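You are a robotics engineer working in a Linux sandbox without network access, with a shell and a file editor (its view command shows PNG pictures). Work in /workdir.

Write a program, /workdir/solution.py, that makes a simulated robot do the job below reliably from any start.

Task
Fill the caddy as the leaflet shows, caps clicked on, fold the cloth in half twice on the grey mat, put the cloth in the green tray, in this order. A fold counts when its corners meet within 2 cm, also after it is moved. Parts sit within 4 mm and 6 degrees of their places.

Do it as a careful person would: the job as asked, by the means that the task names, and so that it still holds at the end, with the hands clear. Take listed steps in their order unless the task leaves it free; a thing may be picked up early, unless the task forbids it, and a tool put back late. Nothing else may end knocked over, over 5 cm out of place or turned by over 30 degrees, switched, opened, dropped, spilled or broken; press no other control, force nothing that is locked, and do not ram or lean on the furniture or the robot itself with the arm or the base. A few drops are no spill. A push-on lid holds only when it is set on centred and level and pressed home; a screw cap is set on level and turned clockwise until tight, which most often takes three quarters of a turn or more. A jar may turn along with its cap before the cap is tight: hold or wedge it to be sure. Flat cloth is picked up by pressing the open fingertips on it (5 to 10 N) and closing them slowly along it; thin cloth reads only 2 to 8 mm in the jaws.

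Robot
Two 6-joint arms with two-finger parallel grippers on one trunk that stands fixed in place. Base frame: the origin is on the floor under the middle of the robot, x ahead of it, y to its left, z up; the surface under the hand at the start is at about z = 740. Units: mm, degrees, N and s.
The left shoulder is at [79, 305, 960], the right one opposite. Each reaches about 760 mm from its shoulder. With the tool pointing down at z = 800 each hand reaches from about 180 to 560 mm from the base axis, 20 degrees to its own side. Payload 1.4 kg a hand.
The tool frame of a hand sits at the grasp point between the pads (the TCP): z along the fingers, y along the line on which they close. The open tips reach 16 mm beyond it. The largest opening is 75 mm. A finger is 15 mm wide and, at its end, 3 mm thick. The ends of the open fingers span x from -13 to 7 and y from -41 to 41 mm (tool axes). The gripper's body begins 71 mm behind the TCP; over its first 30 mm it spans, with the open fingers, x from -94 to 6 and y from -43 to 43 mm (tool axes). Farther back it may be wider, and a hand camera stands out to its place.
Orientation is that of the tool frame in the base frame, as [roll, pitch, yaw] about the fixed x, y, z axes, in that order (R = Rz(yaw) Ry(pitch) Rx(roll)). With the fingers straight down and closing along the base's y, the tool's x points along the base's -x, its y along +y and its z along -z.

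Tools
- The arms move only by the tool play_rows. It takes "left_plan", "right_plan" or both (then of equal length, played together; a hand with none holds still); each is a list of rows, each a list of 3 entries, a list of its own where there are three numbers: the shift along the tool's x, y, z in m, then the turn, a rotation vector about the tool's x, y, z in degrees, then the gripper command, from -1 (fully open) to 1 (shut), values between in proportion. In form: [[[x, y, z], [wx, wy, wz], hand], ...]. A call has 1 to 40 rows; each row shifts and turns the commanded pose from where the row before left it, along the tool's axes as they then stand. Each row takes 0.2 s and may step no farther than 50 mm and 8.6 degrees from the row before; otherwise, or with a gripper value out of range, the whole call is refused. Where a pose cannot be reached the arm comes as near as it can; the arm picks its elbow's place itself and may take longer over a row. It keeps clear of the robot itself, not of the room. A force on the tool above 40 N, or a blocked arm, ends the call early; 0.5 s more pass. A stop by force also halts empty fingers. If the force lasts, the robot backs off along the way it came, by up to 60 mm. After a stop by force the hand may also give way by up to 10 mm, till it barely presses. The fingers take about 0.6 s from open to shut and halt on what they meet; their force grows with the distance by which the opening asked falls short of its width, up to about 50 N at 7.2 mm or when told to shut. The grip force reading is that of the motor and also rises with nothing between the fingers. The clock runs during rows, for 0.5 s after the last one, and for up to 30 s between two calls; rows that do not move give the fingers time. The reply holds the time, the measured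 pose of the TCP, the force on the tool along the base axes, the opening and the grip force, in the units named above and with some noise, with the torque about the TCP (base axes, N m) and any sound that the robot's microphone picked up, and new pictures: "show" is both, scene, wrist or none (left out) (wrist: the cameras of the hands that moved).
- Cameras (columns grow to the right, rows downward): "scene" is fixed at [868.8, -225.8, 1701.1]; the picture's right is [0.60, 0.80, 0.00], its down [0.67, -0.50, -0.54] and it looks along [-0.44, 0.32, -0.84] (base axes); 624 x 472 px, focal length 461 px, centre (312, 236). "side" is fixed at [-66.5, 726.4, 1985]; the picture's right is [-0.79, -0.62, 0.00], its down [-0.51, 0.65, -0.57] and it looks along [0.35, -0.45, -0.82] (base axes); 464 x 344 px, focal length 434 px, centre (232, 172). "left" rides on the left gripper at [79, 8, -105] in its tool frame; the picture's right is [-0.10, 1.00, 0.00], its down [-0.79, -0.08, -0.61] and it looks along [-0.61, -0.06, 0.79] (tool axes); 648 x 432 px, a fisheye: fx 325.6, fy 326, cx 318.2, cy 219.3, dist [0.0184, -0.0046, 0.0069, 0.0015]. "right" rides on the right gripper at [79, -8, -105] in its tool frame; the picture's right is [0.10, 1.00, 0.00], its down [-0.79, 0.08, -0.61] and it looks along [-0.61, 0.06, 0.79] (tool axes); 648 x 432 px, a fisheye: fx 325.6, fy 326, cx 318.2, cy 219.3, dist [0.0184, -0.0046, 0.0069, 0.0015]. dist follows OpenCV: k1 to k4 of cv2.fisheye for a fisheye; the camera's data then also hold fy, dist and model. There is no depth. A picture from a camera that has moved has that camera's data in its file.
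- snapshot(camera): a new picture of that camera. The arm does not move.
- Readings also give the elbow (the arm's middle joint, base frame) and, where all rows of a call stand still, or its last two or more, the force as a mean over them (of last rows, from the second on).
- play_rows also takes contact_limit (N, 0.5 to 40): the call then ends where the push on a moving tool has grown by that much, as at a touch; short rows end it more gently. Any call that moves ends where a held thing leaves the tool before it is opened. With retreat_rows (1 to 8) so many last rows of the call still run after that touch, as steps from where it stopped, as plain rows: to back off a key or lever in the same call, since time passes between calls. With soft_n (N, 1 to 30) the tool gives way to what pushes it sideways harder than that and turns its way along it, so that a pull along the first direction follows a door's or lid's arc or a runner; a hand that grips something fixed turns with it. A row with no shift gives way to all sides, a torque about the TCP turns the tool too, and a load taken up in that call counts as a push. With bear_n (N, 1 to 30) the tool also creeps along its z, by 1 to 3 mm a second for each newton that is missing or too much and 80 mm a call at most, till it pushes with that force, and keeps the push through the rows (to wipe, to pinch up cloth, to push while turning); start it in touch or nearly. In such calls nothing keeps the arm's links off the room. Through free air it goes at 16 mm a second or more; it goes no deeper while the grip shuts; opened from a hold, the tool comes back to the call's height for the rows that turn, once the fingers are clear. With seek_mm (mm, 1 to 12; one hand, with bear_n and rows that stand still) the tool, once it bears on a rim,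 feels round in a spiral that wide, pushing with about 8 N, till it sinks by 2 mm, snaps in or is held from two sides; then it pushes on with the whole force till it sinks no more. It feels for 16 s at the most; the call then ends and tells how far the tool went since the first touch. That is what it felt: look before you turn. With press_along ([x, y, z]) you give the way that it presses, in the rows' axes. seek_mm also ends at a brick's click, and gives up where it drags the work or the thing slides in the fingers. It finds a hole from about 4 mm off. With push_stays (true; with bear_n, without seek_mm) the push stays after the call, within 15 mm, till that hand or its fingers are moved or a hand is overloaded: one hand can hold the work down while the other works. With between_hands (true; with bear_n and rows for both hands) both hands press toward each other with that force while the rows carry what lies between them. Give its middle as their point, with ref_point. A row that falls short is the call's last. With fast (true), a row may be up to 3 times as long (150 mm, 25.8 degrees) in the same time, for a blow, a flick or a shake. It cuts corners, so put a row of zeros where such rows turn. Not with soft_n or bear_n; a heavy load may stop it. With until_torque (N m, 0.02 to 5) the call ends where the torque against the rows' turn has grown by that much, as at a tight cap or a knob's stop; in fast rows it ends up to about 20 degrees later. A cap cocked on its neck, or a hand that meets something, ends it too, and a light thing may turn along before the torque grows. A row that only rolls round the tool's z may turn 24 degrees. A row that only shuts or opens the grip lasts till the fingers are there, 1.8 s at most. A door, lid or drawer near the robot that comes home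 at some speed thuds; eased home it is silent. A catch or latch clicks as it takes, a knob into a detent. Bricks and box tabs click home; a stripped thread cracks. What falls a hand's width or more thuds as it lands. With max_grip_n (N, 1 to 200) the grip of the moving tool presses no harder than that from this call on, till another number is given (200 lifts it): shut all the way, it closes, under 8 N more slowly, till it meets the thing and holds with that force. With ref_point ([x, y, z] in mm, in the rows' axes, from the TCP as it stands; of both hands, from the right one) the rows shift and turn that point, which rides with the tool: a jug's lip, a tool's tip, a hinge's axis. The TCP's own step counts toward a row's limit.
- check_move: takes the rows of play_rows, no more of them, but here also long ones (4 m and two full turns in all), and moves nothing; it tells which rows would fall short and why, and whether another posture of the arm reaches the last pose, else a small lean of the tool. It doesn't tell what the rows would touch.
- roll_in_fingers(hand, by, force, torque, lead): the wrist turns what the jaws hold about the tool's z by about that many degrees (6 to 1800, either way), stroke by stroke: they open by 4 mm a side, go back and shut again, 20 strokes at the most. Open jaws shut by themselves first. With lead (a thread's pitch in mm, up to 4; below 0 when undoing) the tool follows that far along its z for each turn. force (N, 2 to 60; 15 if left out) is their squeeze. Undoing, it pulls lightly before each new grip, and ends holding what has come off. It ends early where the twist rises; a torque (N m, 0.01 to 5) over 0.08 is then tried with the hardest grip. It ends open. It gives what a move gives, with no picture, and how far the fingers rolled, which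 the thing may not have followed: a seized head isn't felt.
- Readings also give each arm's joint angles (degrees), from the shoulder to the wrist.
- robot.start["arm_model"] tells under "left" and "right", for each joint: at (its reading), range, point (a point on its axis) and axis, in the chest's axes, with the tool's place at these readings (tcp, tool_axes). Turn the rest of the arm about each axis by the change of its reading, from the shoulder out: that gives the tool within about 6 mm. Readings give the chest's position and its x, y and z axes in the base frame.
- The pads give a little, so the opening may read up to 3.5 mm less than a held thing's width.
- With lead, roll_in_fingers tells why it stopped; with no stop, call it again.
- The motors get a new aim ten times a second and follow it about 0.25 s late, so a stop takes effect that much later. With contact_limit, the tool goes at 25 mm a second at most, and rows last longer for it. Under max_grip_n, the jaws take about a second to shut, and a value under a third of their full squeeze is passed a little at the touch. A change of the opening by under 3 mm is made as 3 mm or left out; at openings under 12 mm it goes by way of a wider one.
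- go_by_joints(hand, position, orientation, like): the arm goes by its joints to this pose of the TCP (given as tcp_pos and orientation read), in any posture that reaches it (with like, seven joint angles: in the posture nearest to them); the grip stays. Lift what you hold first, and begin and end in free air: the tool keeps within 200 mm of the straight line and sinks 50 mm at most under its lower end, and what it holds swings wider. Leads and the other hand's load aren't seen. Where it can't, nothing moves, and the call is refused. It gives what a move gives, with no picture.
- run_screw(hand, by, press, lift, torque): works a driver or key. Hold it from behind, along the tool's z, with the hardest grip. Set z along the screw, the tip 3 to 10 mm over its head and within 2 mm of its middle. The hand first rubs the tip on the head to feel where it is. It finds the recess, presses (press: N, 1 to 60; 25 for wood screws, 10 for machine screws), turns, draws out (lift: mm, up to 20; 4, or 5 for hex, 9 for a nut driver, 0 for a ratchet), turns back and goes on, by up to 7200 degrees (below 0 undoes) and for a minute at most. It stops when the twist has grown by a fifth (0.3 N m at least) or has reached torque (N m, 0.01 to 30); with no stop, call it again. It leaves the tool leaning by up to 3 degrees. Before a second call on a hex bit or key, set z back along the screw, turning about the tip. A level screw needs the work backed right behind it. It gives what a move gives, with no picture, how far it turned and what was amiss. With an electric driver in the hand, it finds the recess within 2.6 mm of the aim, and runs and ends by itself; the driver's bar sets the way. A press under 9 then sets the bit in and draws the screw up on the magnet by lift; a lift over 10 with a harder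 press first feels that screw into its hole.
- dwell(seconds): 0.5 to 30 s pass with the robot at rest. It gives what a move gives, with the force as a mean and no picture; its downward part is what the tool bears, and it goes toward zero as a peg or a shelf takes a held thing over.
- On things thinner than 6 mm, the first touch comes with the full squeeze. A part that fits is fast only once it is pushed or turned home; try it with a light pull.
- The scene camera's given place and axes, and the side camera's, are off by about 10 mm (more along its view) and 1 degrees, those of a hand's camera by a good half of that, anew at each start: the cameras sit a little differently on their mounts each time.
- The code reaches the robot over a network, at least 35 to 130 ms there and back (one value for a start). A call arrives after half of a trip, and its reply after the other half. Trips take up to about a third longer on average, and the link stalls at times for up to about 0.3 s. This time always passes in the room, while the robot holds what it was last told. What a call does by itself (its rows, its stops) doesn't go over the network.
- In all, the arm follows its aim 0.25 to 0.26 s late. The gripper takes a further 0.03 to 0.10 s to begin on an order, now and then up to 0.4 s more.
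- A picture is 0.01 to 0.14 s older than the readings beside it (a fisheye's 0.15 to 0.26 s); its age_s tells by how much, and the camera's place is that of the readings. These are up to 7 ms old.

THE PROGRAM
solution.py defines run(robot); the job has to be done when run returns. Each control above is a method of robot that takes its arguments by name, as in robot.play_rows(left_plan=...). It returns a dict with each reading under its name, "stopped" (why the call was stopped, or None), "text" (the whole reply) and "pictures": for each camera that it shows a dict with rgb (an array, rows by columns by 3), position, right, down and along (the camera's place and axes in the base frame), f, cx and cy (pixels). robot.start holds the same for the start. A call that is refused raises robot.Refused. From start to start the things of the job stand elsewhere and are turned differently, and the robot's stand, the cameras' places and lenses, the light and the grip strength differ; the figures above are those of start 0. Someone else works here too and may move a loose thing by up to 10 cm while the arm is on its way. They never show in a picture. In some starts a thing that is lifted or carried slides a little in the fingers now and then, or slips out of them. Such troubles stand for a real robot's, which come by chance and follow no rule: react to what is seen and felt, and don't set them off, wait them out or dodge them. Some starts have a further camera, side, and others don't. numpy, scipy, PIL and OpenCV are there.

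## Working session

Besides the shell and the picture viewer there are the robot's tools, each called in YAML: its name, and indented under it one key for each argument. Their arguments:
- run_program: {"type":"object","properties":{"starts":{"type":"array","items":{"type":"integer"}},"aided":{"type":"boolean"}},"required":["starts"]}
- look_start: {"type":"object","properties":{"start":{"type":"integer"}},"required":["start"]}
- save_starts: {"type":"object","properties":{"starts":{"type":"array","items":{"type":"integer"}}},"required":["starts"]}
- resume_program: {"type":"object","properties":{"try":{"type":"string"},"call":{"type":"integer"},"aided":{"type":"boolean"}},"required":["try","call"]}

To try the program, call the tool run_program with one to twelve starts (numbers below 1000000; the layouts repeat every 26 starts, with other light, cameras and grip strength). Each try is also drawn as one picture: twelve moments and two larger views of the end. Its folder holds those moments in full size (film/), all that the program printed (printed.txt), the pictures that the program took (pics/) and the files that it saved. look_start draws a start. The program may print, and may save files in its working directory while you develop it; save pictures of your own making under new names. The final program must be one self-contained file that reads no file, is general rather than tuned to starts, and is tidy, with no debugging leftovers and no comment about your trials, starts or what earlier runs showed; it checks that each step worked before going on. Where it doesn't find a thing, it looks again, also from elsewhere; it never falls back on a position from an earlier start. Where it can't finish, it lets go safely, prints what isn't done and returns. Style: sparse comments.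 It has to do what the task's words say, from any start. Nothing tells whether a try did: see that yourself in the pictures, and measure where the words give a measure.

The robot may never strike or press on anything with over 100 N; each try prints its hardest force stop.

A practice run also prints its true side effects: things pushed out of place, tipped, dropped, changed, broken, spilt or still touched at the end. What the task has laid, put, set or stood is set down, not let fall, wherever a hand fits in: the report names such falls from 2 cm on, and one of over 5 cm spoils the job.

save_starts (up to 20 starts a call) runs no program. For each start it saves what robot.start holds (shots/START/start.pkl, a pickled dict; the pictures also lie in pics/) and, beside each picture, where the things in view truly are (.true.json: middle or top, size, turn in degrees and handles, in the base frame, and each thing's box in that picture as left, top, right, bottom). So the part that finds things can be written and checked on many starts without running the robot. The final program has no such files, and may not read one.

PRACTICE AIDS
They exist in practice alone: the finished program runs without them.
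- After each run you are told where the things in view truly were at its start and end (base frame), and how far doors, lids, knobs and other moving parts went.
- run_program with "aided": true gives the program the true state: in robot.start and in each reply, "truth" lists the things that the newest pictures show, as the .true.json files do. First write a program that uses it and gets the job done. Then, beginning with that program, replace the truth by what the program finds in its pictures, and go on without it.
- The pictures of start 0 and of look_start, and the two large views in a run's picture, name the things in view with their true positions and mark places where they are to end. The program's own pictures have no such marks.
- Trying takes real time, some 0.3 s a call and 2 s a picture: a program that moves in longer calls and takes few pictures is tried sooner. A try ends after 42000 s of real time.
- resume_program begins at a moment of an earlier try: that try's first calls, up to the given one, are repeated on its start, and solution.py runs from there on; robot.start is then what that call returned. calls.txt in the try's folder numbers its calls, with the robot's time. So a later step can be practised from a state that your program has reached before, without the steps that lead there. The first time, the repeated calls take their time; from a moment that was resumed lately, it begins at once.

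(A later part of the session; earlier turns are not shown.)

```bash
cd /workdir && cat src/l_pinch.py
```

```text
TIP = np.array([.75, 0, 16])
LEANS = range(-30, 61, 3)
HELD = 1.1
THICK = {1: 2.3, 2: 2.6, 4: 3.3}
PRESS = {1: (2, 8), 2: (1.5, 3.5), 4: (3.5, 10)}


def fingertip(R):
    """The lowest point of the shut fingers, in the tool's axes."""
    return TIP + np.multiply.outer(np.clip(R[..., 2, 0] / .1, -1, 1), [-6.25, 0, 0])


def slant(tool):
    return float(np.degrees(np.arccos(-tool.R[2, 2])))


def within_reach(arm, tool):
    """The pose, tilted about the fingertips if the arm does not reach it otherwise."""
    tip = tool * Pose(TIP)
    tilts = np.outer(sorted(range(-20, 31, 2), key=abs), unit(np.cross(tip.p - SHOULDER[arm.side], UP)))
    tools = Pose(tip.p, turn(tilts) @ tip.R) * Pose(-TIP)
    return tools[int(np.argmax(arm.slack(arm.joints(tools)) > -3))]


def persist(move, *args, **options):
    """Goes on with a move during which the cloth may leave the fingers."""
    for _ in range(3):
        with suppress(Slipped):
            return move(*args, **options)


def level(spot, z=MAT):
    return np.r_[spot[:2], z]


def cloth_corner(views, rough, one, other, z, radius=40.):
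    """Where the cloth's edges that face the two directions meet near a spot; None if that is out of sight."""
    grid = Map(rough[0] - 2 * radius, rough[0] + 2 * radius, rough[1] - 2 * radius, rough[1] + 2 * radius, 1.)
    layers = tint(grid.layers(views, z), 'cloth')
    blue = cv2.morphologyEx(np.uint8(cv2.GaussianBlur(np.float32(consensus(layers)), (0, 0), .8) > .5), cv2.MORPH_OPEN, np.ones((3, 3), np.uint8))
    _, labels, stats, _ = cv2.connectedComponentsWithStats(blue)
    if stats[1:, 4].max(initial=0) < 500:
        return None
    points = grid.spots(z)[labels == 1 + stats[1:, 4].argmax()]
    tip = points[(points @ (one + other)).argmax()]
    near = points[norm(points - tip) < 20] - tip
    corner = tip + one * np.percentile(near @ one, 99.5) + other * np.percentile(near @ other, 99.5)
    unseen = np.isnan(layers).all(0)[norm(grid.xy - corner[:2]) < 5]
    return None if unseen.any() or norm((corner - rough)[:2]) > radius else level(corner)


def top_corner(view, rough, out, radius):
    """The tip of the pack's top layer near a corner that points a way, by the shade along its edges; None if it is not seen."""
    grid = Map(-80, 25, -80, 25, .5)
    spots = rough + grid.spots(8) @ rot(2, 45 - bearing(out))
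    colour, seen = sample(view.colour, view.pixels(spots)), view.sees(spots)
    shade, blue = np.log(colour.sum(-1) + .05), cv2.GaussianBlur(np.float32(tint(colour, 'cloth')), (0, 0), 1.5)
    grain = np.abs(cv2.GaussianBlur(shade, (0, 0), 2) - cv2.GaussianBlur(shade, (0, 0), 4))[(blue > .9) & seen]
    shade /= np.clip(np.median(np.r_[grain, 0]) / .0065, 1, 1.8)
    offsets = Map(-36, 36.1, -36, 36.1, .5).xy
    smear = lambda image, weight: cv2.filter2D(np.float32(image), -1, np.float32(share(weight)))

    def edge(across, along):
        band = lambda image, at: smear(image, np.exp(-((across - at) / .8) ** 2 - (along / 4) ** 2)[50:-50, 50:-50])
        step = band(shade, -1.2) - band(shade, 1.2) - .3 * (band(shade, -4) - band(shade, 4))
        on_cloth = band(blue, 2.5) ** 2
        sure = (np.clip((step - .012) / .04, 0, 1) * on_cloth + .45 * (1 - on_cloth)) * band(blue, -2) ** 2 * (band(seen, 0) > .99)
        return smear(sure, np.exp(-(across / .6) ** 2 + along / 25) * (along < 0))

    one, other = (np.max([edge(*np.moveaxis(axes @ rot(2, angle)[:2, :2], -1, 0)) for angle in range(-21, 22, 3)], 0) for axes in (offsets, offsets[..., ::-1]))
    score = (2 * np.sqrt(np.abs(one * other)) - .001 * grid.xy.sum(-1)) * (norm(grid.xy + radius / 4) < radius)
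    return level(spots.reshape(-1, 3)[score.argmax()], rough[2]) if score.max() > .6 else None


def blueness(view, spots):
    """The share of the spots in sight that have the cloth's colour."""
    seen = view.sees(spots)
    return float(np.sum(tint(sample(view.colour, view.pixels(spots)), 'cloth') * seen) / max(seen.sum(), 1))


class Pincher(Filler):
    """Picks up, carries and smooths cloth."""

    def tip(self, arm):
        return (arm.tool() * Pose(TIP)).p

    def off_mat(self, spot):
        return np.abs(self.mat.inv().carry(spot[None])[0, :2]).max() - MAT_HALF

    def ground(self, spot):
        return MAT if self.off_mat(spot) < 4 else TABLE

    def posture(self, arm, spot, way, facing, leans=LEANS, pitch=0., width=40., also=(), twists=(0,), apart=True, skip=(), lean=0.):
        """A pose that brings the fingertips to a spot, closing along the way, tilted and twisted as little as reach and room allow.

        The same axes must also serve at the given shifts from the spot."""
        leaned, pitched, twisted = np.array(list(product(leans, range(-39, 64, 3), twists)), float).T
        R = turn(np.outer(twisted, UP)) @ turn(np.outer(-leaned, np.cross(UP, way))) @ aim(bearing(way) + 90 * facing, pitched)
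        tools = Pose(spot - R @ TIP + 6.25 * np.abs(R[:, 2, :1]) * UP, R)
        cost = (leaned - lean) ** 2 + .4 * (pitched - pitch) ** 2 + .5 * twisted ** 2 + (twisted / 6.5) ** 4
        joints = [arm.joints(tools.shifted(shift)) for shift in [0 * UP, *also]]
        good = np.nonzero(np.all([arm.slack(q) >= 4 for q in joints], 0))[0]
        good = good[np.argsort(cost[good])][:800]
        for q in joints * bool(len(good)):
            balls = arm.balls(q[good], width)
            height = np.where(balls[..., 3] > 0, balls[..., 2] - balls[..., 3] - MAT - 15, np.inf).min(-1)
            room = np.minimum(gap(self.obstacles(arm, skip)[1:], balls, 15), height + 5)
            if apart:
                room = np.minimum(room, gap(self.other(arm).solids(), balls, 55) - 40)
            cost[good] += np.where(room > 4, 3 * (15 - room) ** 2, np.inf)
        if np.isinf(cost[good].min(initial=np.inf)):
            raise Stuck('the cloth is out of reach')
        return tools[good[cost[good].argmin()]]

    def carry(self, vias, step=15., width=None, free=True):
        """Takes each arm straight from pose to pose, all in step, while the fingers may open to a width."""
        paths, last = {arm: [] for arm in vias}, {arm: arm.tool() for arm in vias}
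        for goals in zip(*([within_reach(arm, tool) for tool in tools] for arm, tools in vias.items())):
            n = int(max(max(norm(goal.p - last[arm].p) / step, norm(turn_of(last[arm].R.T @ goal.R)) / 5) for arm, goal in zip(vias, goals))) + 1
            for arm, goal in zip(vias, goals):
                path = arm.joints(last[arm].toward(goal, np.arange(n + 1) / n))
                good = np.nonzero(arm.slack(path) > -3)[0]
                if not len(good):
                    raise Stuck('the cloth is out of reach')
                paths[arm] += list(resample(path[good], np.interp(np.arange(1, n + 1), good, np.arange(len(good)))))
                last[arm] = goal
        if width is None:
            self.follow({arm: np.array(path) for arm, path in paths.items()}, free)
        else:
            self.play({arm: arm.orders(path) for arm, path in paths.items()}, [arm.grip] + [jaw(opening) for opening in np.linspace(max(arm.opening, 13), width, len(paths[arm]) - 1)])

    def touch(self, arm, tool, force, point=None):
        """Lowers the fingertips to a pose and presses with them."""
        point = fingertip(tool.R) if point is None else point
        self.carry({arm: [tool.shifted(12 * UP)]}, 20)
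        self.settle(arm, tool.p + tool.R @ point + 10 * UP, point, 1.2)
        self.nudge(arm, -11 * UP, point, free=False)
        self.play({arm: np.linspace(arm.order, self.bearing_on(arm, force, point), 4)[1:]})

    def sideways(self, arm, shift):
        """The change of the motor orders that shifts the fingertips a little."""
        return np.r_[np.linalg.solve(arm.levers(fingertip(arm.tool().R))[:, :3], shift), 0, 0, 0]

    def astride(self, arm, edge, way, facing, depth, layers):
        """The pose and opening with one fingertip outside an edge, clear of the mat's rim, and the other so deep on the cloth."""
        out = min(range(6, 23, 4), key=lambda out: -4 < self.off_mat(edge - out * way) < 10)
        outer, inner, width = self.ground(edge - out * way), self.ground(edge + depth * way) + THICK[layers], depth + out
        spot = level(edge + way * (depth - out) / 2, (outer + inner) / 2)
        tool = self.posture(arm, spot, way, facing, [np.degrees((inner - outer) / width)], width=width, also=[40 * UP, way * width / 2])
        return tool.shifted(level(tool.R[:, 0], 0) * np.clip(25 * tool.R[2, 0], K('side', -9), 4.5)), width

    def rise(self, arm, height=35.):
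        goal = self.tip(arm) + height * UP
        for _ in range(3):
            with suppress(Halted):
                return self.nudge(arm, goal - self.tip(arm), TIP, 3)

    def hover(self, arm, tool, width):
        self.grip(arm, width, max_grip_n=200)
        self.travel(arm, arm.joints(tool.shifted(40 * UP)))

    def watch(self, arm, spot, offset=200 * UP):
        """A picture of a spot from about so far off, past the open fingers."""
        draw = lambda low, high: self.chance.uniform(low, high, 4000)
        R = turn(np.degrees(np.arccos(unit(offset)[2])) * unit(np.cross(UP, offset))) @ aim(draw(-180, 180), draw(-40, 5), draw(-22, 22))
        offsets = -norm(offset) * R @ SIGHT
        q = arm.joints(Pose(spot + offsets - R @ arm.mount.p, R))
        cost, good = norm((q - arm.q) * EFFORT) / 6 + norm(offsets - offset), np.nonzero(arm.slack(q) > 5)[0]
        good = good[np.argsort(cost[good])][:300]
        if len(good):
            balls = arm.balls(q[good], ANY_OPENING)
            good = good[(gap(self.obstacles(arm), balls) > 12) & (gap(self.other(arm).solids(), balls, 50) > 40)]
        if not len(good):
            raise Stuck('no camera can be brought over the cloth')
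        self.travel(arm, q[good[0]])
        self.grip(arm, OPEN)
        return self.look(arm)

    def drag(self, arm, goal):
        """Slides fingertips that bear on the cloth."""
        for _ in range(3):
            miss = level(goal - self.tip(arm), 0)
            if norm(miss) > 2.5:
                self.play({arm: arm.order + np.outer([.33, .67, 1], self.sideways(arm, miss))})

    def pat(self, arm, spot, out, force=3.5, shift=0 * UP):
        """Presses the shut fingers on the cloth, and slides its top layer along."""
        tool = self.posture(arm, spot, np.cross(UP, out), -1, [0], 8, 0, [40 * UP, shift], (0, -8, 8, -16, 16))
        self.hover(arm, tool, 0)
        self.touch(arm, tool, -force * UP)
        for goal in np.linspace(self.tip(arm), self.tip(arm) + shift, int(norm(shift) / 20) + 2)[1:]:
            self.drag(arm, goal)
        self.relax(arm)
        self.rise(arm)

    def scoop(self, arm, tool, way, layers):
        """The inner finger holds the cloth down while the outer one sweeps the edge up against it; tells whether that caught it.

        The hand's lean keeps the outer finger on the ground, also up the mat's edge."""
        self.touch(arm, tool, PRESS[layers] @ np.array([way, -UP]))
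        self.fingers(arm, way)  # dev
        widths, tool = np.r_[np.linspace(arm.opening, 13, int(arm.opening / 5)), 0, 0, 0], arm.tool()
        pin = self.tip(arm) + way * arm.opening / 2
        drops = [self.ground(pin) + THICK[layers] - self.ground(pin - (width - 6 * (width < widths[0])) * way) for width in widths]
        leans = np.degrees(drops / np.maximum(widths, 16) - drops[0] / widths[0]).clip(max=90 * (layers > 1 or drops[0] > THICK[1] + 1))
        tools = Pose(pin - np.outer(widths / 2, way), turn(np.outer(leans, np.cross(way, UP))) @ tool.R) * Pose(-TIP)
        changes = arm.joints(tools) - arm.joints(tool)
        if not np.isfinite(changes).all():
            changes = np.outer((widths[0] - widths) / 2, self.sideways(arm, way))
        with suppress(Slipped):
            self.play({arm: arm.order + changes[1:]}, [arm.grip] + [jaw(width) for width in widths[1:-1]])
        self.fingers(arm, way)  # dev
        return self.clinch(arm)

    def straddle(self, arm, tool, force):
        """Both fingers slide over the ground and gather what lies between them; tells whether they hold it."""
        self.touch(arm, tool, -7 * UP)
        self.play({arm: np.linspace(arm.order, self.bearing_on(arm, -force * UP, fingertip(tool.R)), 3)[1:]})
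        self.fingers(arm, tool.R[:, 1])  # dev
        widths = np.r_[np.linspace(arm.opening, 13, int(arm.opening / 6))[1:], 0, 0]
        with suppress(Slipped):
            self.play({arm: [arm.order] * len(widths)}, [jaw(width) for width in widths])
        self.fingers(arm, tool.R[:, 1])  # dev
        return self.clinch(arm)

    def clinch(self, arm):
        """Sees that the fingers are shut, and stops pressing down; tells whether they hold cloth."""
        if arm.opening > 5:
            self.grip(arm, 0)
        arm.grasp = self.tip(arm)
        with suppress(Slipped):
            self.relax(arm)
        return HELD < arm.opening < 9
```

```bash
cd /workdir && cat t178.py && python3 t178.py 186 187 189 190 2>&1 | head -60; ls runs | tail -30
```

```text
import sys,glob,re,numpy as np
rows=[]
for r in sys.argv[1:]:
  for d in sorted(glob.glob(f'runs/{r}_start*')):
    try: L=[re.sub(r' +',' ',l).strip() for l in open(d+'/out.txt',errors='ignore')]
    except: continue
    s=int(d.split('start')[1].split('_')[0])
    i=[k for k,l in enumerate(L) if l.startswith('FOLD_ONCE')]; site=[l for l in L if l.startswith('site')]
    at=[np.array(re.findall(r'-?\d+',l),float) for l in L if l.startswith('at [')]
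    if not i or not site or len(at)!=3: continue
    sx,sy,syaw=map(int,re.findall(r'-?\d+',site[0])); un=''.join('U' if 'UNSEEN' in l else '.' for l in L if l.startswith('far'))
    f=lambda a:'%3d,%3d,%2d'%((a[0]+a[2])/2-sx,(a[1]+a[3])/2-sy,np.degrees(np.arctan2(a[2]-a[0],a[1]-a[3]))-syaw)
    p=[l for l in L[i[0]:] if l.startswith('pinch')]; ra=[l for l in L[i[0]:] if l.startswith('raised')]
    if not p or not ra: continue
    p=p[0].split(); dr=[l for l in L if l.startswith('drape')]
    rows.append((s%26,'L%-2d %s.%-4d site %3d %3d %3d %s %s | %s | pick %s%-2s slid %4s r%s skew %s'%(s%26,d[5:8],s,sx,sy,syaw,un,f(at[0]),f(at[2]),p[1][0],p[3],p[-3],ra[0].split('|')[1].replace(' ',''),dr[0].split()[2] if dr else '')))
for r in sorted(rows): print(r[1])
L1  186.1015 site -30  -8   4 UU....  15,  7, 0 |  16,-17,-3 | pick r18 slid  2.9 r6,-7,19 skew -34
L1  190.1015 site -30  -8   4 UUU...  15,  7, 0 |  34,  6, 1 | pick r24 slid  6.3 r16,-12,15 skew -36
L5  186.1019 site   0   7   0 ......  33, -6, 0 |  -4,  1,-2 | pick r11 slid  0.7 r-2,1,0 skew -4
L6  186.1020 site  15   7   2 ......  16, 22, 5 |  -7, 11, 7 | pick l12 slid  7.5 r-10,-54,79 skew -15
L6  187.1020 site  15   7   2 ......  44, -4,-1 |  -1,  2,-2 | pick l10 slid  0.3 r-3,2,2 skew -13
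L6  187.1046 site  15   7   0 ......  36,-15,-1 |  -7, -1,-4 | pick l10 slid -0.2 r0,0,0 skew -11
L6  187.1072 site  15   7   2 ......  39, -9,-2 |  -4,  1,-4 | pick l10 slid -0.4 r-2,2,4 skew -12
L6  187.1098 site  15   7   0 ......  39, -9, 0 |  -5,  0,-2 | pick l10 slid -0.7 r0,-1,0 skew -11
L6  190.1020 site  15   7   2 ......  40, -8,-2 |  -4,  2,-4 | pick l10 slid -0.8 r0,-1,1 skew -12
L6  190.1046 site  15   7   0 ......  39,-15, 0 |  -7, -3,-3 | pick l10 slid -0.5 r-1,-1,1 skew -11
L6  190.1072 site  15   7   2 ......  38,-13,-2 |  -7,  0,-4 | pick l10 slid  0.0 r0,-1,2 skew -11
L8  186.1022 site -15   7   0 ......  44, -7, 0 |  -6,  2, 0 | pick l10 slid -2.6 r1,-2,0 skew -8
L9  186.1023 site   0   7  -2 .U....  34, -3, 0 |  -1,-12, 0 | pick l10 slid -1.0 r-0,-2,0 skew -3
L9  190.1023 site   0   7  -2 ......  42, -7, 2 |  -3,  1, 0 | pick l9  slid -0.5 r1,-1,0 skew -4
L11 186.1025 site -15   7   0 ......  36,-15,-1 |  -9, -1,-4 | pick l10 slid -0.9 r-1,0,0 skew -5
L11 189.141  site -15   7   2 ......  36,-12,-3 |  -5, -1,-4 | pick l10 slid -0.6 r0,0,-2 skew -6
L12 186.1000 site -15  22   2 .U....  36,  4,-5 |   3, -1, 0 | pick l10 slid  2.3 r1,-2,1 skew -9
L12 189.142  site -15  -8 -10 .U....  35, -3,-2 |   7, -5, 1 | pick l10 slid  0.7 r-1,0,-1 skew -9
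L13 186.1001 site   0   7   0 ......  41, -9, 0 |   0,  5, 0 | pick l10 slid -2.1 r0,-1,0 skew -7
L13 189.143  site -15   7   0 ......  41,-16,-1 |  -8,  0,-2 | pick l10 slid  0.1 r4,-5,6 skew -4
L14 189.144  site   0   7   0 ......  51,  5, 2 |  -2,  5, 2 | pick l10 slid -0.7 r0,0,3 skew -6
L15 189.145  site -15   7   0 ......  31,-18,-1 |  -8, -1,-5 | pick l10 slid  0.5 r0,-1,1 skew -6
L15 190.1003 site -15   7   0 ......  41,-12,-1 |  -5,  2,-2 | pick l10 slid -1.1 r-25,-28,52 skew -5
L16 187.1004 site  15  22  -3 ......  53,  2, 5 |   0,  4, 4 | pick r7  slid -3.4 r0,1,10 skew -5
L16 187.1030 site  15   7  -3 ......  41,-19, 0 |  -8, -1,-1 | pick r8  slid  3.3 r-2,2,4 skew -3
L16 189.146  site  15   7  -3 ......  38,-18, 0 |  -6, -2,-1 | pick r8  slid  5.2 r-0,-2,-2 skew -4
L17 186.1005 site -15   7  -3 ......  32,-19, 0 |  -7,  0,-1 | pick l10 slid -0.8 r-0,-1,1 skew -14
L17 189.147  site -15   7  -2 ......  52,  1, 4 |   2,  6, 4 | pick l10 slid -0.6 r-0,-1,-1 skew -9
L17 190.1005 site -15   7  -3 ......  52,  7, 6 |   2,  5, 6 | pick l10 slid  2.1 r1,-2,2 skew -10
L18 189.148  site -30  22   0 ......  37,-13,-1 |  -5,  0,-3 | pick l14 slid  4.4 r0,-2,11 skew -11
L18 190.1006 site -30  22   0 .U....  32, -1,-1 |   0,-10,-2 | pick l15 slid  2.4 r4,-6,15 skew -10
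L19 189.149  site -15  22   0 ......  36,-19,-2 |  -8, -1,-3 | pick l10 slid  0.7 r1,-2,0 skew -8
L20 186.1008 site  15  22   0 ......  37,-13,-2 |  -5, -1,-3 | pick l10 slid -0.1 r-1,0,0 skew 4
L20 187.1008 site  15  22   0 ......  41, -9, 0 |  -6,  4,-1 | pick l9  slid -3.6 r-2,1,1 skew 2
L20 187.1034 site  15  22   0 ......  53,  4, 2 |  -2,  7, 3 | pick l9  slid -1.2 r1,-1,11 skew 2
L20 187.1060 site  15  22   0 ......  39,-14,-1 |  -9,  1,-3 | pick l10 slid -0.6 r4,-5,9 skew 4
L20 187.1086 site  15  -8   3 ......  36, -7,-4 |  -5,  0,-6 | pick l9  slid -0.9 r2,-2,2 skew 6
L20 189.150  site  15  22   0 ......  33,-19,-2 |  -6,  0,-5 | pick l10 slid  0.6 r-1,0,-2 skew 4
L20 190.1060 site  15   7   0 ......  38,-16,-1 |  -9, -2,-4 | pick l10 slid  0.6 r2,-3,6 skew -1
L20 190.1086 site  15  -8   3 ......  34,-15,-4 |  -6, -2,-7 | pick l10 slid -0.2 r-1,-0,-1 skew 7
L21 190.1009 site -15   7   0 ......  55,  6, 2 |  -3,  7, 2 | pick l10 slid -1.0 r0,-2,2 skew -9
L24 186.1012 site  15  -8   2 ......  33,-21,-4 | -11, -2,-6 | pick r10 slid  1.1 r-1,1,-2 skew -3
L25 186.1013 site -15  -8   0 ......  36,-23,-1 |  -4, -5,-6 | pick l9  slid -0.3 r1,-2,1 skew -4
L25 190.1013 site -15  -8   0 ......  36,-22,-1 |  -8, -3,-5 | pick l10 slid -0.7 r2,-3,1 skew -3
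188_start133
188_start134
188_start135
188_start136
188_start137
188_start138
188_start139
188_start140
189_start141
189_start142
189_start143
189_start144
189_start145
189_start146
189_start147
189_start148
189_start149
189_start150
190_start1003
190_start1005
190_start1006
190_start1009
190_start1013
190_start1015
190_start1020
190_start1023
190_start1046
190_start1060
190_start1072
190_start1086
```

```bash
cd /workdir && grep -E "^ *(far|at|site|insets|drawn|FOLD)" runs/190_start1015/out.txt | cut -c1-200 | head -20; ./cv.sh 2 '190_start1015/v_*far*'
```

```text
   site [-30.  -8.] 4 right
drawn-3,43    62 c3  158, 172,  1| -303, -44,  0| -293, -71,  0| 309 280 top 21 75.0 0.0 
   insets [ 22. -16.] [22. 20.] span 278
far left      91 c3    5, 153,  1| -121, -37,238| -127,   1,243| 270 308 top 244 1.5 1.7 UNSEEN
far right     92 c3    5, 153,  1| -121, -37,238| -127,   1,243| 270 308 top 244 1.5 1.7 UNSEEN
  at [-28. 153.] [  -2. -154.]
far left      94 c3  -10, 151,  1| -180, -47,169| -186, -10,175| 269 307 top 176 1.5 1.7 UNSEEN
far right     95 c3  -10, 151,  1| -180, -47,169| -186, -10,175| 269 307 top 176 1.5 1.7 err 2.4,-2.1
  at [-28. 153.] [  18. -157.]
far left      97 c3  -12, 151,  1|  -94, -42, 67|  -86,  -1, 72| 269 307 top 74 1.5 1.7 err 1.5,1.8
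far right     98 c3  -12, 151,  1|  -94, -42, 67|  -86,  -1, 72| 269 307 top 74 1.5 1.7 err 2.1,-0.8
  at [-10. 153.] [  19. -156.]
FOLD_ONCE    124 c3  -12, 151,  1|   -6,  -6,  2|   -6,   3,  2| 298 306 top 11 42.0 74.5 
FOLD_AGAIN   215 c3   22,-134, 18|   12,  -6, 13|   -6,  -0,  4|    0,   7, 17| SPREAD 20 xy 18 top 21 42.0 75.0 
```

View /workdir/tmp/a.png

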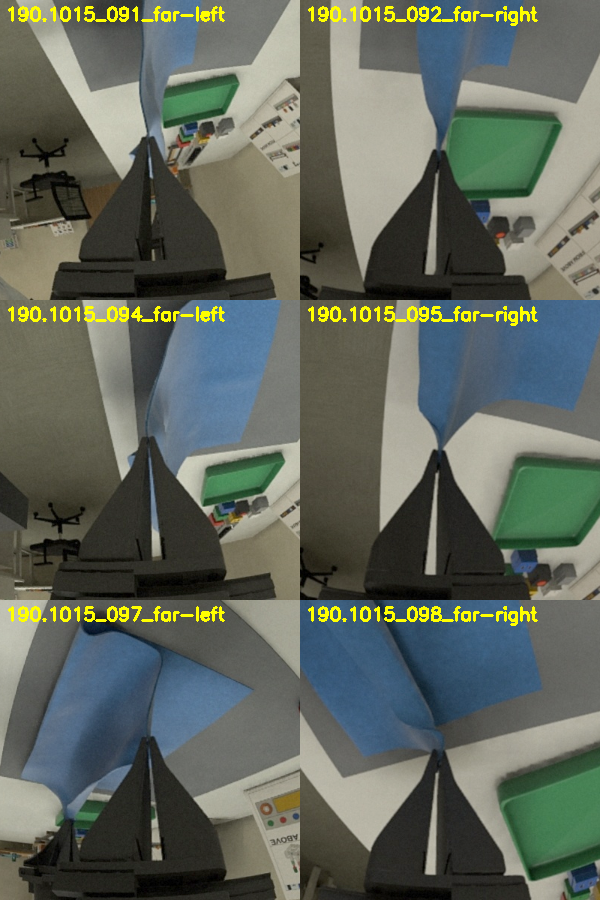

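```bash
cd /workdir && cat > tmp/e.py <<'E'
from ed import *
f='src/m_cloth.py'
block(f,"    def far_corners(self, corners, radius):","        log('  at'",'''    def far_corners(self, corners, radius):
        """Corrects the far corners' places, a hidden one like the other; returns the pose of the edge between them."""
        left, misses = unit(corners[self.left] - corners[self.right]), {}
        for arm in self.arms:
            view = self.look(arm)
            seen = cloth_corner([view], corners[arm], np.cross(left, UP), HAND[arm.side] * left, MAT + 1, radius)
            self.tell('far ' + arm.side, seen, view)  # dev
            if seen is not None:
                misses[arm] = seen - corners[arm]
        for arm in self.arms:
            corners[arm] = corners[arm] + misses.get(arm, sum(misses.values()))
''')
E
cat ed.py; cat src/k_caddy.py
```

```text
def sub(f,a,b):
    f='/workdir/'+f;s=open(f).read();assert s.count(a)==1,(f,a,s.count(a));open(f,'w').write(s.replace(a,b))
def block(f,start,end,new):
    f='/workdir/'+f;s=open(f).read();i=s.index(start);j=s.index(end,i) if end else len(s);open(f,'w').write(s[:i]+new+s[j:])
class Filler(Hands):
    """Fills the caddy: markers, then caps, then eraser and bottle."""

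    def sequence(self):
        far = lambda thing: -norm((self.caddy.pose * Pose(HOLES[thing.colour])).p - SHOULDER['left'])
        return sorted(self.markers, key=far) + sorted(self.caps, key=far) + [self.eraser, self.bottle]

    @contextmanager
    def foreseen(self, things):
        """The table as it will be when these things are in their seats; their present places count as taken."""
        poses, fixtures = [thing.pose for thing in things], self.fixtures
        self.fixtures = fixtures + [solid for thing in things for solid in thing.solids()]
        for thing in things:
            thing.pose = self.seat(thing).poses()[0]
        try:
            yield
        finally:
            self.fixtures = fixtures
            for thing, pose in zip(things, poses):
                thing.pose = pose

    def taking(self, thing):
        return min([(options.cost[:, 0] + options.holds.cost).min() for options in self.takes(thing)] + [HOPELESS])

    def seating(self, thing):
        with self.foreseen(self.markers + self.caps):
            holds = HOLDS[thing.shape]
            return min((self.leaves(self.left, thing, self.seat(thing), holds).cost.min(1) + holds.cost).min(), HOPELESS)

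    def better_stands(self, home):
        """Better places for the empty caddy, close to its own, if it bars a thing or a seat; otherwise None."""
        tests = [(self.taking, thing) for thing in self.sequence() if thing.pose] + [(self.seating, self.eraser)]
        tests = [(test, thing) for test, thing in tests if test(thing) > 38]
        if not tests:
            return None
        solids, stand = self.fixtures[1:] + self.scenery([self.caddy]), self.caddy.pose
        present, better = sum(test(thing) for test, thing in tests), []
        for shift, yaw in product([0 * UP] + [30 * heading(way) for way in range(0, 360, 60)], (0, -20, 20)):
            self.caddy.pose = home.shifted(shift) * flat(0, 0, 0, yaw)
            balls = carry_balls(self.caddy.pose, CADDY.balls)
            if gap(solids, balls) > 6 and (carry_balls(self.mat.inv(), balls)[:, 1] - balls[:, 3]).min() > MAT_HALF - 15:
                cost = norm(shift) / 8 + abs(yaw) / 5 + sum(test(thing) for test, thing in tests)
                better += [(self.caddy.pose, cost)] * bool(cost < present - 10)
        self.caddy.pose = stand
        log('stand', [thing.name for _, thing in tests], round(present), np.array([cost for _, cost in better]))  # dev
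        return Seat(None, [pose for pose, _ in better], 0, np.array([cost for _, cost in better])) if better else None

    def clearing_ahead(self, thing):
        """A place for a thing that the markers, once they stand, would bar; otherwise None."""
        now, sequence = self.taking(thing), self.sequence()
        with self.foreseen(sequence[:sequence.index(thing)]):
            return self.clearings(thing, self.seat(thing)) if self.taking(thing) > max(now + 4, 18) else None

    def spot(self, thing):
        view = self.find(thing)
        if thing.shape is CAP:
            self.face_cap(thing, view)

    def lose(self, arm):
        """Notes where a thing that has left the fingers is likely to be: in its seat, or on the table below."""
        thing, pose, arm.held = arm.held, arm.tool() * arm.hold, None
        thing.pose = flat(*pose.p[:2], TABLE, bearing(pose.R[:, 0]))
        seat = thing.shape in RESTS and self.seat(thing)
        if seat and norm((seat.poses().p[0] - pose.p)[:2]) < 15:
            thing.pose, thing.base = seat.poses()[0], seat.base

    def rescue(self):
        """After a step that failed: lifts the hands clear, and puts down what they still hold."""
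        for arm in self.arms:
            for attempt in range(3):
                with suppress(Stuck):
                    thing = arm.held
                    if thing:
                        self.grip(arm, 0, 2)
                    if thing and arm.opening < 9:
                        self.lose(arm)
                    if arm.tool().p[2] < TABLE + 190:
                        with suppress(Stuck):
                            self.glide(arm, arm.tool().shifted(40 * UP), 10)
                    if arm.held:
                        self.put(arm, self.clearings(thing, self.seat(thing) if thing.shape in RESTS else None))
                    break

    def bring(self, thing, where):
        """Moves a thing that is in the way to the place that a function names, if it names one."""
        for attempt in range(3):
            try:
                if not (thing.pose and where()):
                    return
                log('BRING', thing.name, self.robot.n)  # dev
                self.spot(thing)
                seat = where()
                stance = seat and self.choose(thing, self.takes(thing), seat)[1]
                if stance:
                    self.take(thing, stance)
                    self.put(stance.arm, seat)
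                    self.find(thing)
                return
            except Stuck as trouble:
                log('   STUCK', trouble, self.robot.n)  # dev
                self.rescue()

    def sits(self, thing, view):
        """Tells whether a picture shows a thing in its seat; notes its pose if it has stuck at a slant."""
        seats, leaning = self.seat(thing).poses()[::6], thing.shape is ERASER
        seats = seats * flat(0, 0, 0, 180 * (thing.pose.R[:, 0] @ seats.R[0, :, 0] < 0))
        tilt, spread = lambda pose: np.degrees(norm(pose.R[:2, 2])), [2, 2, 3, 7, 7, 3] if leaning else [3] * 6
        measure = lambda seat: fit(thing.shape, seat, [view], spread, (10, 6, 3, 2), self.blockers(thing, view), about=thing.middle())
        pose, score = max(map(measure, seats), key=lambda found: found[1] + .03 * (tilt(found[0]) > 12))
        miss = (pose * Pose(thing.shape.middle)).p - (seats[0] * Pose(thing.shape.middle)).p
        self.note('seated? %s tilt %.1f' % (miss, tilt(pose)), thing, pose, score)  # dev
        if leaning and score > .8:
            thing.pose = pose
        near = norm(miss[:2]) < 6.5 and -6 < miss[2] < 0 if thing.shape is CAP else norm(miss - 2.5 * (thing.shape is not MARKER) * UP) < 4.8
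        return score > (.8 if leaning else .45) and tilt(pose) < 4.5 + 3 * leaning and near

    def seated(self, thing):
        views = []
        for _ in range(3):
            views.append(self.gaze(thing.middle(), 190., [thing], UP, unlike=views))
            self.crop(views[-1], thing.middle(), 'check')  # dev
            if not self.refit(self.caddy, views[-1], least=.4, hidden_counts=True):
                self.find(self.caddy)
            elif self.sits(thing, views[-1]):
                return True
        return False

    def place(self, thing):
        for attempt in range(9):
            log(thing.name, attempt, self.robot.n)  # dev
            try:
                if thing.clicked or thing.base and self.seated(thing):
                    return
                if any(arm.held for arm in self.arms):
                    raise Stuck('a hand is not free')
                self.spot(thing)
                goal = self.seat(thing)
                stance, seat = self.plan(thing, goal)
                log('   take', self.desc(stance), 'cost %.0f' % self.plan_cost, seat is goal)  # dev
                self.take(thing, stance)
                self.put(stance.arm, seat)
            except Stuck as trouble:
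                log('   STUCK', trouble, self.robot.n)  # dev
                thing.failures += 1 + 2 * isinstance(trouble, Lost)
                self.rescue()
                if thing.failures > 5:
                    break
        raise Stuck(f'the {thing.name} is not in its place')

    def make_room(self):
        """Sees to it that all things stay within reach while the caddy fills; twice, as one may be moved meanwhile."""
        for thing in [thing for thing in self.sequence() if not thing.pose]:
            with suppress(Stuck):
                self.find(thing)
        self.find(self.caddy)
        for home in [self.caddy.pose] * 2:
            self.bring(self.caddy, lambda: self.better_stands(home))
            for thing in self.caps + [self.eraser, self.bottle]:
                self.bring(thing, lambda: self.clearing_ahead(thing))

    def fill(self):
        self.make_room()
        for thing in self.sequence() + [self.eraser]:
            self.place(thing)
            self.mark(thing.name)  # dev
```

```bash
cd /workdir && cat src/j_hands.py
```

```text
SIGHT = unit([-.3, 0, .95])
SQUEEZE = {MARKER: 30, CAP: 30, BOTTLE: 20, ERASER: 25, CADDY: 40}
TIPPED, SHY = 12., 3.3
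END_FOR_END = Pose(CAP_LENGTH * UP, rot(1, 180))
ON_TABLE, IN_CADDY, UNMOVED = [6, 6, 1, .4, .4, 6], [1.5, 1.5, 1.5, 1.5, 1.5, 1], [.4, .4, .3, .2, .2, .3]
GRIPPED, SLID, TURNED, ASKEW = [1.5, .7, .6, .5, .8, .5], [3, .7, 3, 1, .5, 1], [4, .7, 2, 1, 5, 1], [5, 1, 5, 5, 5, 3]


class Hands(Planner):
    """Finds, takes and puts down rigid things."""

    def gaze(self, spot, distance=220., skip=(), along_=None, arms=None, near=None, unlike=()):
        """A picture of a spot: from above, or at a slant along a given direction; and not like earlier views."""
        draw = lambda low, high: self.chance.uniform(low, high, 4000)
        for farthest, arm in product((1.7, 2.4), arms or self.arms):
            R = aim(draw(-130, 130), draw(-40, 65), draw(-40, 40))
            past_load = .55 * np.sign(draw(-1, 1))[:, None] if arm.held and near is None else 0
            rays, far = unit(R @ SIGHT + past_load * R[:, :, 1]), draw(farthest / 2, farthest)
            eyes = spot - (distance * far)[:, None] * rays
            q = arm.joints(Pose(eyes - R @ arm.mount.p, R))
            angle = 5 * (1 + rays[:, 2]) if along_ is None else 8 * np.abs(np.abs(rays @ along_) - .75)
            cost = (norm((q - arm.q) * EFFORT) / 70 if near is None else norm((q - near) * EFFORT) / 15) + 2 * far + angle
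            cost += sum(8 * np.maximum(1 - norm(rays - unit(spot - view.pose.p)) / .7, 0) for view in unlike)
            good = np.nonzero((arm.slack(q) > 5) & (rays[:, 2] < -.45) & (q[:, 1] > -30))[0]
            good = good[np.argsort(cost[good])][:250]
            if len(good):
                if not self.other(arm).held:
                    self.park(self.other(arm))
                balls = arm.balls(q[good], ANY_OPENING, arm.load())
                good = good[(gap(self.obstacles(arm), balls) > 22) & (gap(self.other(arm).solids(), balls, 50) > 40)]
                sights = spot - rays[good, None] * np.arange(25., 300, 5)[:, None]
                cost[good] += np.interp(gap(self.scenery(skip), np.dstack([sights, np.zeros(sights.shape[:2])])), [2, 8, 14, 16], [16, 4, 4, 0])
            if len(good):
                self.travel(arm, q[good[cost[good].argmin()]])
                if not arm.held:
                    arm.grip = -1.
                return self.look(arm)
        raise Stuck('no camera can be brought to look there')

    def blockers(self, thing, view):
        held = view.arm.held
        return self.scenery([thing]) + ([solid.at(view.tool * view.arm.hold) for solid in held.shape.solids] if held else [])

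    def alike(self, thing):
        return [solid for other in self.markers + self.caps if other is not thing and other.colour == thing.colour for solid in other.solids()]

    def refit(self, thing, view, reaches=(14, 8, 4, 2), least=.5, hidden_counts=False):
        """Corrects the pose of a thing from a picture; tells whether it was seen there."""
        measure = lambda spread, reaches: fit(thing.shape, thing.pose, [view], spread, reaches, self.blockers(thing, view), about=thing.middle())
        pose, score = measure(IN_CADDY if thing.base else ON_TABLE, reaches)
        if thing is self.caddy and 0 <= score < .7:
            unmoved, doubt = measure(UNMOVED, (3, 2))
            log('   unmoved? %.2f / %.2f' % (doubt, score), pose.p - thing.pose.p)  # dev
            if doubt > score - .15:
                pose, score = unmoved, max(score, doubt)
        self.note('refit', thing, pose, score)  # dev
        if thing.base and thing.shape is MARKER and norm((pose * Pose(MARKER.middle)).p[:2] - thing.middle()[:2]) > 4.3:
            return False
        if score > least:
            self.shift(thing, pose)
        return score > least or hidden_counts and score < 0

    def inspect(self, thing, unlike=()):
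        return self.gaze(thing.middle(), 200., [thing], thing.pose.R[:, 2] if thing.shape is CAP else None, unlike=unlike)

    def find(self, thing):
        """Looks at a thing where it was last seen; failing that, ever wider around."""
        views, last = [], thing.pose and thing.middle()
        for _ in range(3 * bool(thing.pose)):
            views.append(self.inspect(thing, views))
            if self.refit(thing, views[-1], least=.6):
                return views[-1]
            self.locate(thing, views)
        sweeps = [(self.left, self.on_mat(0, 330), 8, 200), (self.left, self.on_mat(0, 100), 8, 200), (self.right, self.on_mat(0, -250), 8, 200)]
        for sweep in [(view.arm, last, 5, 90) for view in views[:1]] + sweeps[::-1 if thing is self.tray else 1]:
            if self.locate(thing, self.tour(*sweep)) and self.refit(thing, view := self.inspect(thing)):
                return view
        raise Lost(f'the {thing.name} was not found')

    def facing(self, cap, view):
        """Above zero where the cap's pose starts at its open end, which looks dark."""
        eye = cap.pose.inv().carry(view.pose.p[None])[0]
        end = CAP_LENGTH * (eye[2] > CAP_LENGTH / 2)
        level = lambda points: sample(view.colour, view.pixels(cap.pose.carry(np.array(points, float)))).max(1) + .005
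        centre = np.percentile(level(np.concatenate([circle(0, 0, end, radius, 8) for radius in (1.5, 3.5, 5.5)])), 15)
        ring, side = np.median(level(circle(0, 0, end, 8.8))), np.median(level([[*(10 * unit(eye[:2])), z] for z in range(8, 33, 6)]))
        log('   cap end %.2f ring %.2f side %.2f' % (centre, ring, side)); self.crop(view, cap.middle(), 'end')  # dev
        plain = np.clip(abs(unit(eye - end * UP)[2]) * 4 - 1, 0, 1)
        return plain * np.clip(np.log(centre / np.sqrt(ring * side) / .53), -.7, .7) * (1 if end else -1)

    def face_cap(self, cap, view):
        views, vote = [view], self.facing(cap, view)
        while abs(vote) < .3 and len(views) < 3:
            views.append(self.inspect(cap, views))
            vote += self.facing(cap, views[-1]) if self.refit(cap, views[-1]) else 0
        if vote < 0:
            cap.pose = cap.pose * END_FOR_END

    def relax(self, arm):
        self.play({arm: np.linspace(arm.order, arm.q, 4)[1:]})
        arm.lead[:] = 0

    def take(self, thing, stance):
        arm, planned = stance.arm, thing.pose
        self.park(self.other(arm))
        self.grip(arm, stance.opening, 1)
        self.travel(arm, arm.joints(stance.tool.shifted(stance.way)))
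        view = self.look(arm)
        self.crop(view, thing.middle(), 'pre')  # dev
        if not self.refit(thing, view, hidden_counts=True) or norm((thing.pose * planned.inv() * stance.tool).p - stance.tool.p) > 8:
            raise Stuck(f'the {thing.name} has moved')
        tool, way = thing.pose * planned.inv() * stance.tool, unit(stance.way)
        tool = Pose(tool.p, rot(2, bearing((tool.R @ stance.tool.R.T)[:, 0])) @ stance.tool.R)
        self.glide(arm, tool.shifted(22 * way))
        self.settle(arm, (tool * Pose(PAD)).p + 22 * way, PAD, 1.5)
        self.glide(arm, tool, 8)
        self.settle(arm, (tool * Pose(PAD)).p, PAD, 1., 2)
        if norm((arm.tool() * Pose(PAD)).p - (tool * Pose(PAD)).p) > 6:
            self.relax(arm)
            self.withdraw(arm, stance.way)
            raise Stuck(f'the fingers met something beside the {thing.name}')
        self.grip(arm, 0, 1, max_grip_n=SQUEEZE[thing.shape])
        arm.held, arm.hold, arm.grasp, thing.base = thing, stance.hold, stance.hold, None
        log('   gripped', arm.opening, 'of', stance.width, 'miss', (tool.inv() * arm.tool()).p)  # dev
        if not -5 < arm.opening - stance.width < .4 * (stance.opening - stance.width):
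            self.let_go(arm, stance.opening)
            self.withdraw(arm, stance.way)
            raise Stuck(f'the {thing.name} was missed')
        self.glide(arm, arm.tool().shifted(35 * UP), 10)

    def slides(self, arm):
        """Poses into which the held thing may have turned and slid, each with the spread for its fit."""
        axis, heavy = arm.grasp.R[:, 0 if arm.held.shape is ERASER else 2], arm.held.shape is BOTTLE
        return [(Pose(PAD, rot(1, swing)) * arm.grasp.shifted(length * axis - PAD), SLID if heavy and not swing else TURNED)
                for swing in (0, -12, 12, -25, 25) for length in (range(-35, 36, 7) if heavy else range(-14, 15, 7))]

    def check_hold(self, arm, view):
        """Measures how the thing lies in the fingers, where it may have slid or turned."""
        thing = arm.held
        if arm.opening < 9:
            raise Slipped(thing.name)
        faith = .4 if thing.shape is BOTTLE else 1.

        def measure(start, spread):
            spread, reaches = (ASKEW, (20, 12, 8, 5, 3, 2)) if thing.shape is ERASER else (spread, (8, 5, 3, 2))
            hold, score = fit(thing.shape, start, [view], spread, reaches, frame=view.tool, about=PAD, alike=self.alike(thing))
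            change = norm((hold * arm.grasp.inv() * Pose(PAD)).p - PAD) / 80 + norm(turn_of(hold.R @ arm.grasp.R.T)) / 100
            return hold, score, score - faith * change - .03 * (spread is TURNED)

        hold, score, _ = measure(arm.grasp, GRIPPED)
        if thing.shape is ERASER and score < .9:
            hold, score = max((hold, score), measure(arm.hold, GRIPPED)[:2], key=lambda found: found[1])
        if 0 <= score < 1 - .35 * faith:
            slid, better, _ = max((measure(*slide) for slide in self.slides(arm)), key=lambda found: found[2])
            if better > max(score + .15 * faith, .6):
                log('   slid %.2f -> %.2f' % (score, better), (slid * arm.grasp.inv() * Pose(PAD)).p - PAD, turn_of(slid.R @ arm.grasp.R.T))  # dev
                arm.grasp, hold, score = slid, slid, better
        log('   hold %.2f' % score, (hold * arm.grasp.inv() * Pose(PAD)).p - PAD, turn_of(hold.R @ arm.grasp.R.T), arm.opening)  # dev
        if score > .4:
            arm.hold = hold

    def let_go(self, arm, opening):
        self.grip(arm, opening, 3)
        arm.held.pose, arm.held = arm.tool() * arm.hold, None

    def roomy(self, arm, stance, base):
        """A generous opening for leaving a thing, as far as its neighbours allow."""
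        q, solids = arm.joints(arm.tool().shifted(np.outer([0, .25, .5, .75, 1], stance.way))), self.surroundings(arm, [base])
        openings = stance.opening + np.arange(1, 14, 3)
        room = np.array([gap(solids, arm.balls(np.nan_to_num(q), opening), 5.).min() for opening in openings])
        return openings[room >= room[0]].max()

    def withdraw(self, arm, way):
        """Takes the empty hand away; near the limits of its joints it may turn a little."""
        goal = arm.tool().shifted(way)
        if arm.slack(arm.line(goal, 12)).min() >= -1:
            return self.glide(arm, goal, 12)
        for _ in range(5):
            self.nudge(arm, way / 5, PAD)

    def align(self, arm, base, target, within):
        """Brings the held thing to a pose that is given relative to a base, watching both; fails if the base has gone."""
        for _ in range(5):
            view = self.look(arm)
            self.crop(view, (base.pose * target).p, 'put')  # dev
            self.check_hold(arm, view)
            if view.sees((base.pose * target).carry(np.array([[0, 0, -12.]])))[0] and not self.refit(base, view, (8, 4, 2), .35, True):
                return False
            now, goal = arm.tool() * arm.hold, base.pose * target
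            miss, skew = goal.p - now.p, norm(turn_of(now.R.T @ goal.R))
            log('   miss', miss, 'skew %.1f' % skew)  # dev
            if skew > 7:
                return False
            if norm(miss[:2]) < 2 * within and abs(miss[2]) < 4 and skew < 2:
                self.settle(arm, goal.p, arm.hold.p, within)
                break
            if skew > 1.5 or norm(miss) > 15:
                self.glide(arm, goal.shifted(2 * UP) * arm.hold.inv(), 10)
            self.settle(arm, goal.p, arm.hold.p, within)
        return True

    def slant(self, arm, entry):
        """The side to which a round thing can best be tipped over its hole, so that one edge of it dips in."""
        sides = rot(2, np.arange(0, 360, 30))[..., 0]
        tools = Pose(entry.p, turn(TIPPED * np.cross(UP, sides)) @ entry.R) * arm.hold.inv()
        q = np.array([arm.joints(tools.shifted(shift)) for shift in (14 * UP - 4 * sides, 3 * sides - 10 * UP)])
        room = gap(self.surroundings(arm, []), arm.balls(np.nan_to_num(q), arm.opening), 12.).min(0)
        return sides[np.argmax(np.minimum(room, 2 * arm.slack(q).min(0)) - 12 * tools.R[:, 2, 2] + self.chance.uniform(0, 1, len(sides)))]

    def entry(self, arm, seat, goal):
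        """The pose from which the held thing is felt into its seat, and the side on which it then touches the wall."""
        shape, side, R = arm.held.shape, 0 * UP, goal.R
        if shape in (MARKER, BOTTLE):
            side = self.slant(arm, goal.shifted(seat.depth * UP))
            R = turn(TIPPED * np.cross(UP, side)) @ R
        if shape is ERASER:
            side = -seat.frame().R[:, 1]
        pose = Pose(goal.p - SHY * side, R)
        return pose.shifted((seat.mouth() + 4.5 - shape.bottom(pose)) * UP), side

    def leaving(self, arm, seat):
        options = self.leaves(arm, arm.held, seat, Holds(stack([arm.hold]), [arm.opening + 1], [0]))
        log('   put cost %.0f' % options.cost.min(), self.desc(options.stance(0, options.cost.argmin())))  # dev
        return options.stance(0, options.cost.argmin()) if np.isfinite(options.cost.min()) else None

    def lower(self, arm, goal, height, leeway=10., shift=0.):
        """Brings the held thing upright to a height over its goal; sideways it stays where it is, within a leeway."""
        off = ((arm.tool() * arm.hold).p + shift - goal.p) * [1, 1, 0]
        self.glide(arm, goal.shifted(off * leeway / max(norm(off), leeway, .01) + height * UP) * arm.hold.inv(), 5, False)
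        log('   lowered', (arm.tool() * arm.hold).p - goal.p)  # dev

    def set_down(self, arm, seat):
        """Puts the held thing on the table."""
        thing = arm.held
        self.check_hold(arm, self.look(arm))
        raised = (Seat(None, list(seat.poses().shifted(height * UP)), 0, seat.costs) for height in (0, 4, 9, 15))
        stance = next(filter(None, (self.leaving(arm, seat) for seat in raised)), None)
        if not stance:
            raise Stuck(f'the {thing.name} cannot be put down as it is held')
        goal = stance.tool * arm.hold
        self.travel(arm, arm.joints(stance.tool.shifted(28 * UP)))
        self.settle(arm, goal.p + 24 * UP, arm.hold.p, 2, 2)
        self.lower(arm, goal, -2)
        self.relax(arm)
        self.let_go(arm, stance.opening + 1)
        thing.pose = goal.shifted((TABLE - thing.shape.bottom(goal)) * UP)
        self.withdraw(arm, stance.way)

    def enter(self, arm, seat, side, goal):
        """Feels the held thing into its seat; tells whether it went in."""
        shifts = [-8 * UP, 7 * side - 3 * UP, -5 * UP] if side.any() else [-14 * UP]
        across = np.cross(UP, side) if side.any() else arm.tool().R[:, 1]
        for k, shift in enumerate(shifts + [6 * across - UP, -12 * across - UP, 6 * across - 2 * UP]):
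            self.push(arm, shift, arm.hold.p)
            stray = ((arm.tool() * arm.hold).p - goal.p + SHY * side) * [1, 1, 0]
            if k == 0 and side.any() and norm(stray) > 1.8:
                log('   stray', stray)  # dev
                self.push(arm, -stray - UP, arm.hold.p)
            now = arm.tool() * arm.hold
            log('   dip', now.p - goal.p, '%.1f' % (seat.mouth() - arm.held.shape.bottom(now)))  # dev
            if k >= len(shifts) - 1 and arm.held.shape.bottom(now) < seat.mouth() - 5.5:
                break
        else:
            return False
        tipped = arm.held.shape in (MARKER, BOTTLE)
        if tipped:
            self.lower(arm, goal, max(now.p[2] - 4 - goal.p[2], 0), 2.5, -1.5 * side)
        if arm.held.shape is ERASER and k >= len(shifts):
            self.lower(arm, goal, now.p[2] + 1 - goal.p[2], 10, 6 * side)
        for leeway in (2.5 if tipped else 10, 0):
            self.lower(arm, goal, -1, leeway)
            if arm.held.shape is ERASER:
                self.push(arm, 3 * side, arm.hold.p)
                log('   wall', (arm.tool() * arm.hold).p - goal.p)  # dev
            if (arm.tool() * arm.hold).p[2] < goal.p[2] + 8:
                return True
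        return False

    def insert(self, arm, seat):
        """Brings the held thing into a seat in the caddy and lets go of it there."""
        thing, base, sure, stance, misses = arm.held, seat.base, False, None, 0
        for _ in range(6):
            stance = self.leaving(arm, seat) or sure and stance
            if not stance or misses > 1 + (thing.shape is not CAP):
                break
            goal = stance.tool * stance.hold
            entry, side = self.entry(arm, seat, goal)
            place, entry = base.pose.inv() * goal, base.pose.inv() * entry
            hover = lambda: arm.joints((base.pose * entry).shifted(5 * UP) * arm.hold.inv())
            if not sure:
                view = self.gaze([*goal.p[:2], seat.mouth()], 170., [base], arms=[arm], near=hover())
                self.crop(view, base.middle(), 'base')  # dev
                self.check_hold(arm, view)
                if not self.refit(base, view, least=.35 if thing.shape is ERASER else .5):
                    self.find(self.caddy)
                    continue
            if arm.slack(hover()) < 0:
                continue
            self.travel(arm, hover())
            sure, snaps = self.align(arm, base, entry, .8), self.snaps
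            if sure and self.enter(arm, seat, side, base.pose * place):
                self.crop(self.look(arm), goal.p, 'seated')  # dev
                thing.clicked = thing.shape is CAP and self.press(arm, snaps)
                self.relax(arm)
                self.let_go(arm, self.roomy(arm, stance, base) if thing.clicked else stance.opening + 1)
                log('   opened to', arm.opening)  # dev
                if base.base:
                    base.pose = self.seat(base).poses()[0]
                thing.pose, thing.base = base.pose * seat.places[0], base
                return self.withdraw(arm, stance.way)
            misses += sure
            self.relax(arm)
            self.lift(arm, seat.mouth() + 10)
        raise Stuck(f'the {thing.name} does not go in')

    def lift(self, arm, level):
        """Lifts the held thing straight up till it clears a level."""
        height = level - arm.held.shape.bottom(arm.tool() * arm.hold)
        if height > 1:
            self.nudge(arm, height * UP, arm.hold.p, int(height / 7) + 1)

    def put(self, arm, seat):
        (self.insert if seat.base else self.set_down)(arm, seat)

    def press(self, arm, snaps):
        """Presses the held cap home, ever harder; tells whether more than so many snaps have been heard."""
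        with suppress(Halted):
            self.grip(arm, 0, 1, max_grip_n=200)
            for force in range(6, 34, 3):
                self.play({arm: np.linspace(arm.order, self.bearing_on(arm, -force * UP, arm.hold.p), 4)[1:]})
                log('   press', force, (arm.tool() * arm.hold).p, arm.force, self.snaps - snaps)  # dev
                if self.snaps > snaps:
                    break
        return self.snaps > snaps

    def push(self, arm, shift, point, rows=3):
        """Adds a shift to what the strong joints are told, whatever holds the tool back."""
        change = np.r_[np.linalg.solve(arm.levers(point)[:, :3], shift), 0, 0, 0]
        lead = np.where(np.abs(change) > .025, np.sign(change), arm.lead)
        start, arm.lead = arm.order + STICTION * (lead - arm.lead), lead
        self.play({arm: start + np.outer(np.arange(1, rows + 1) / rows, change)})
```

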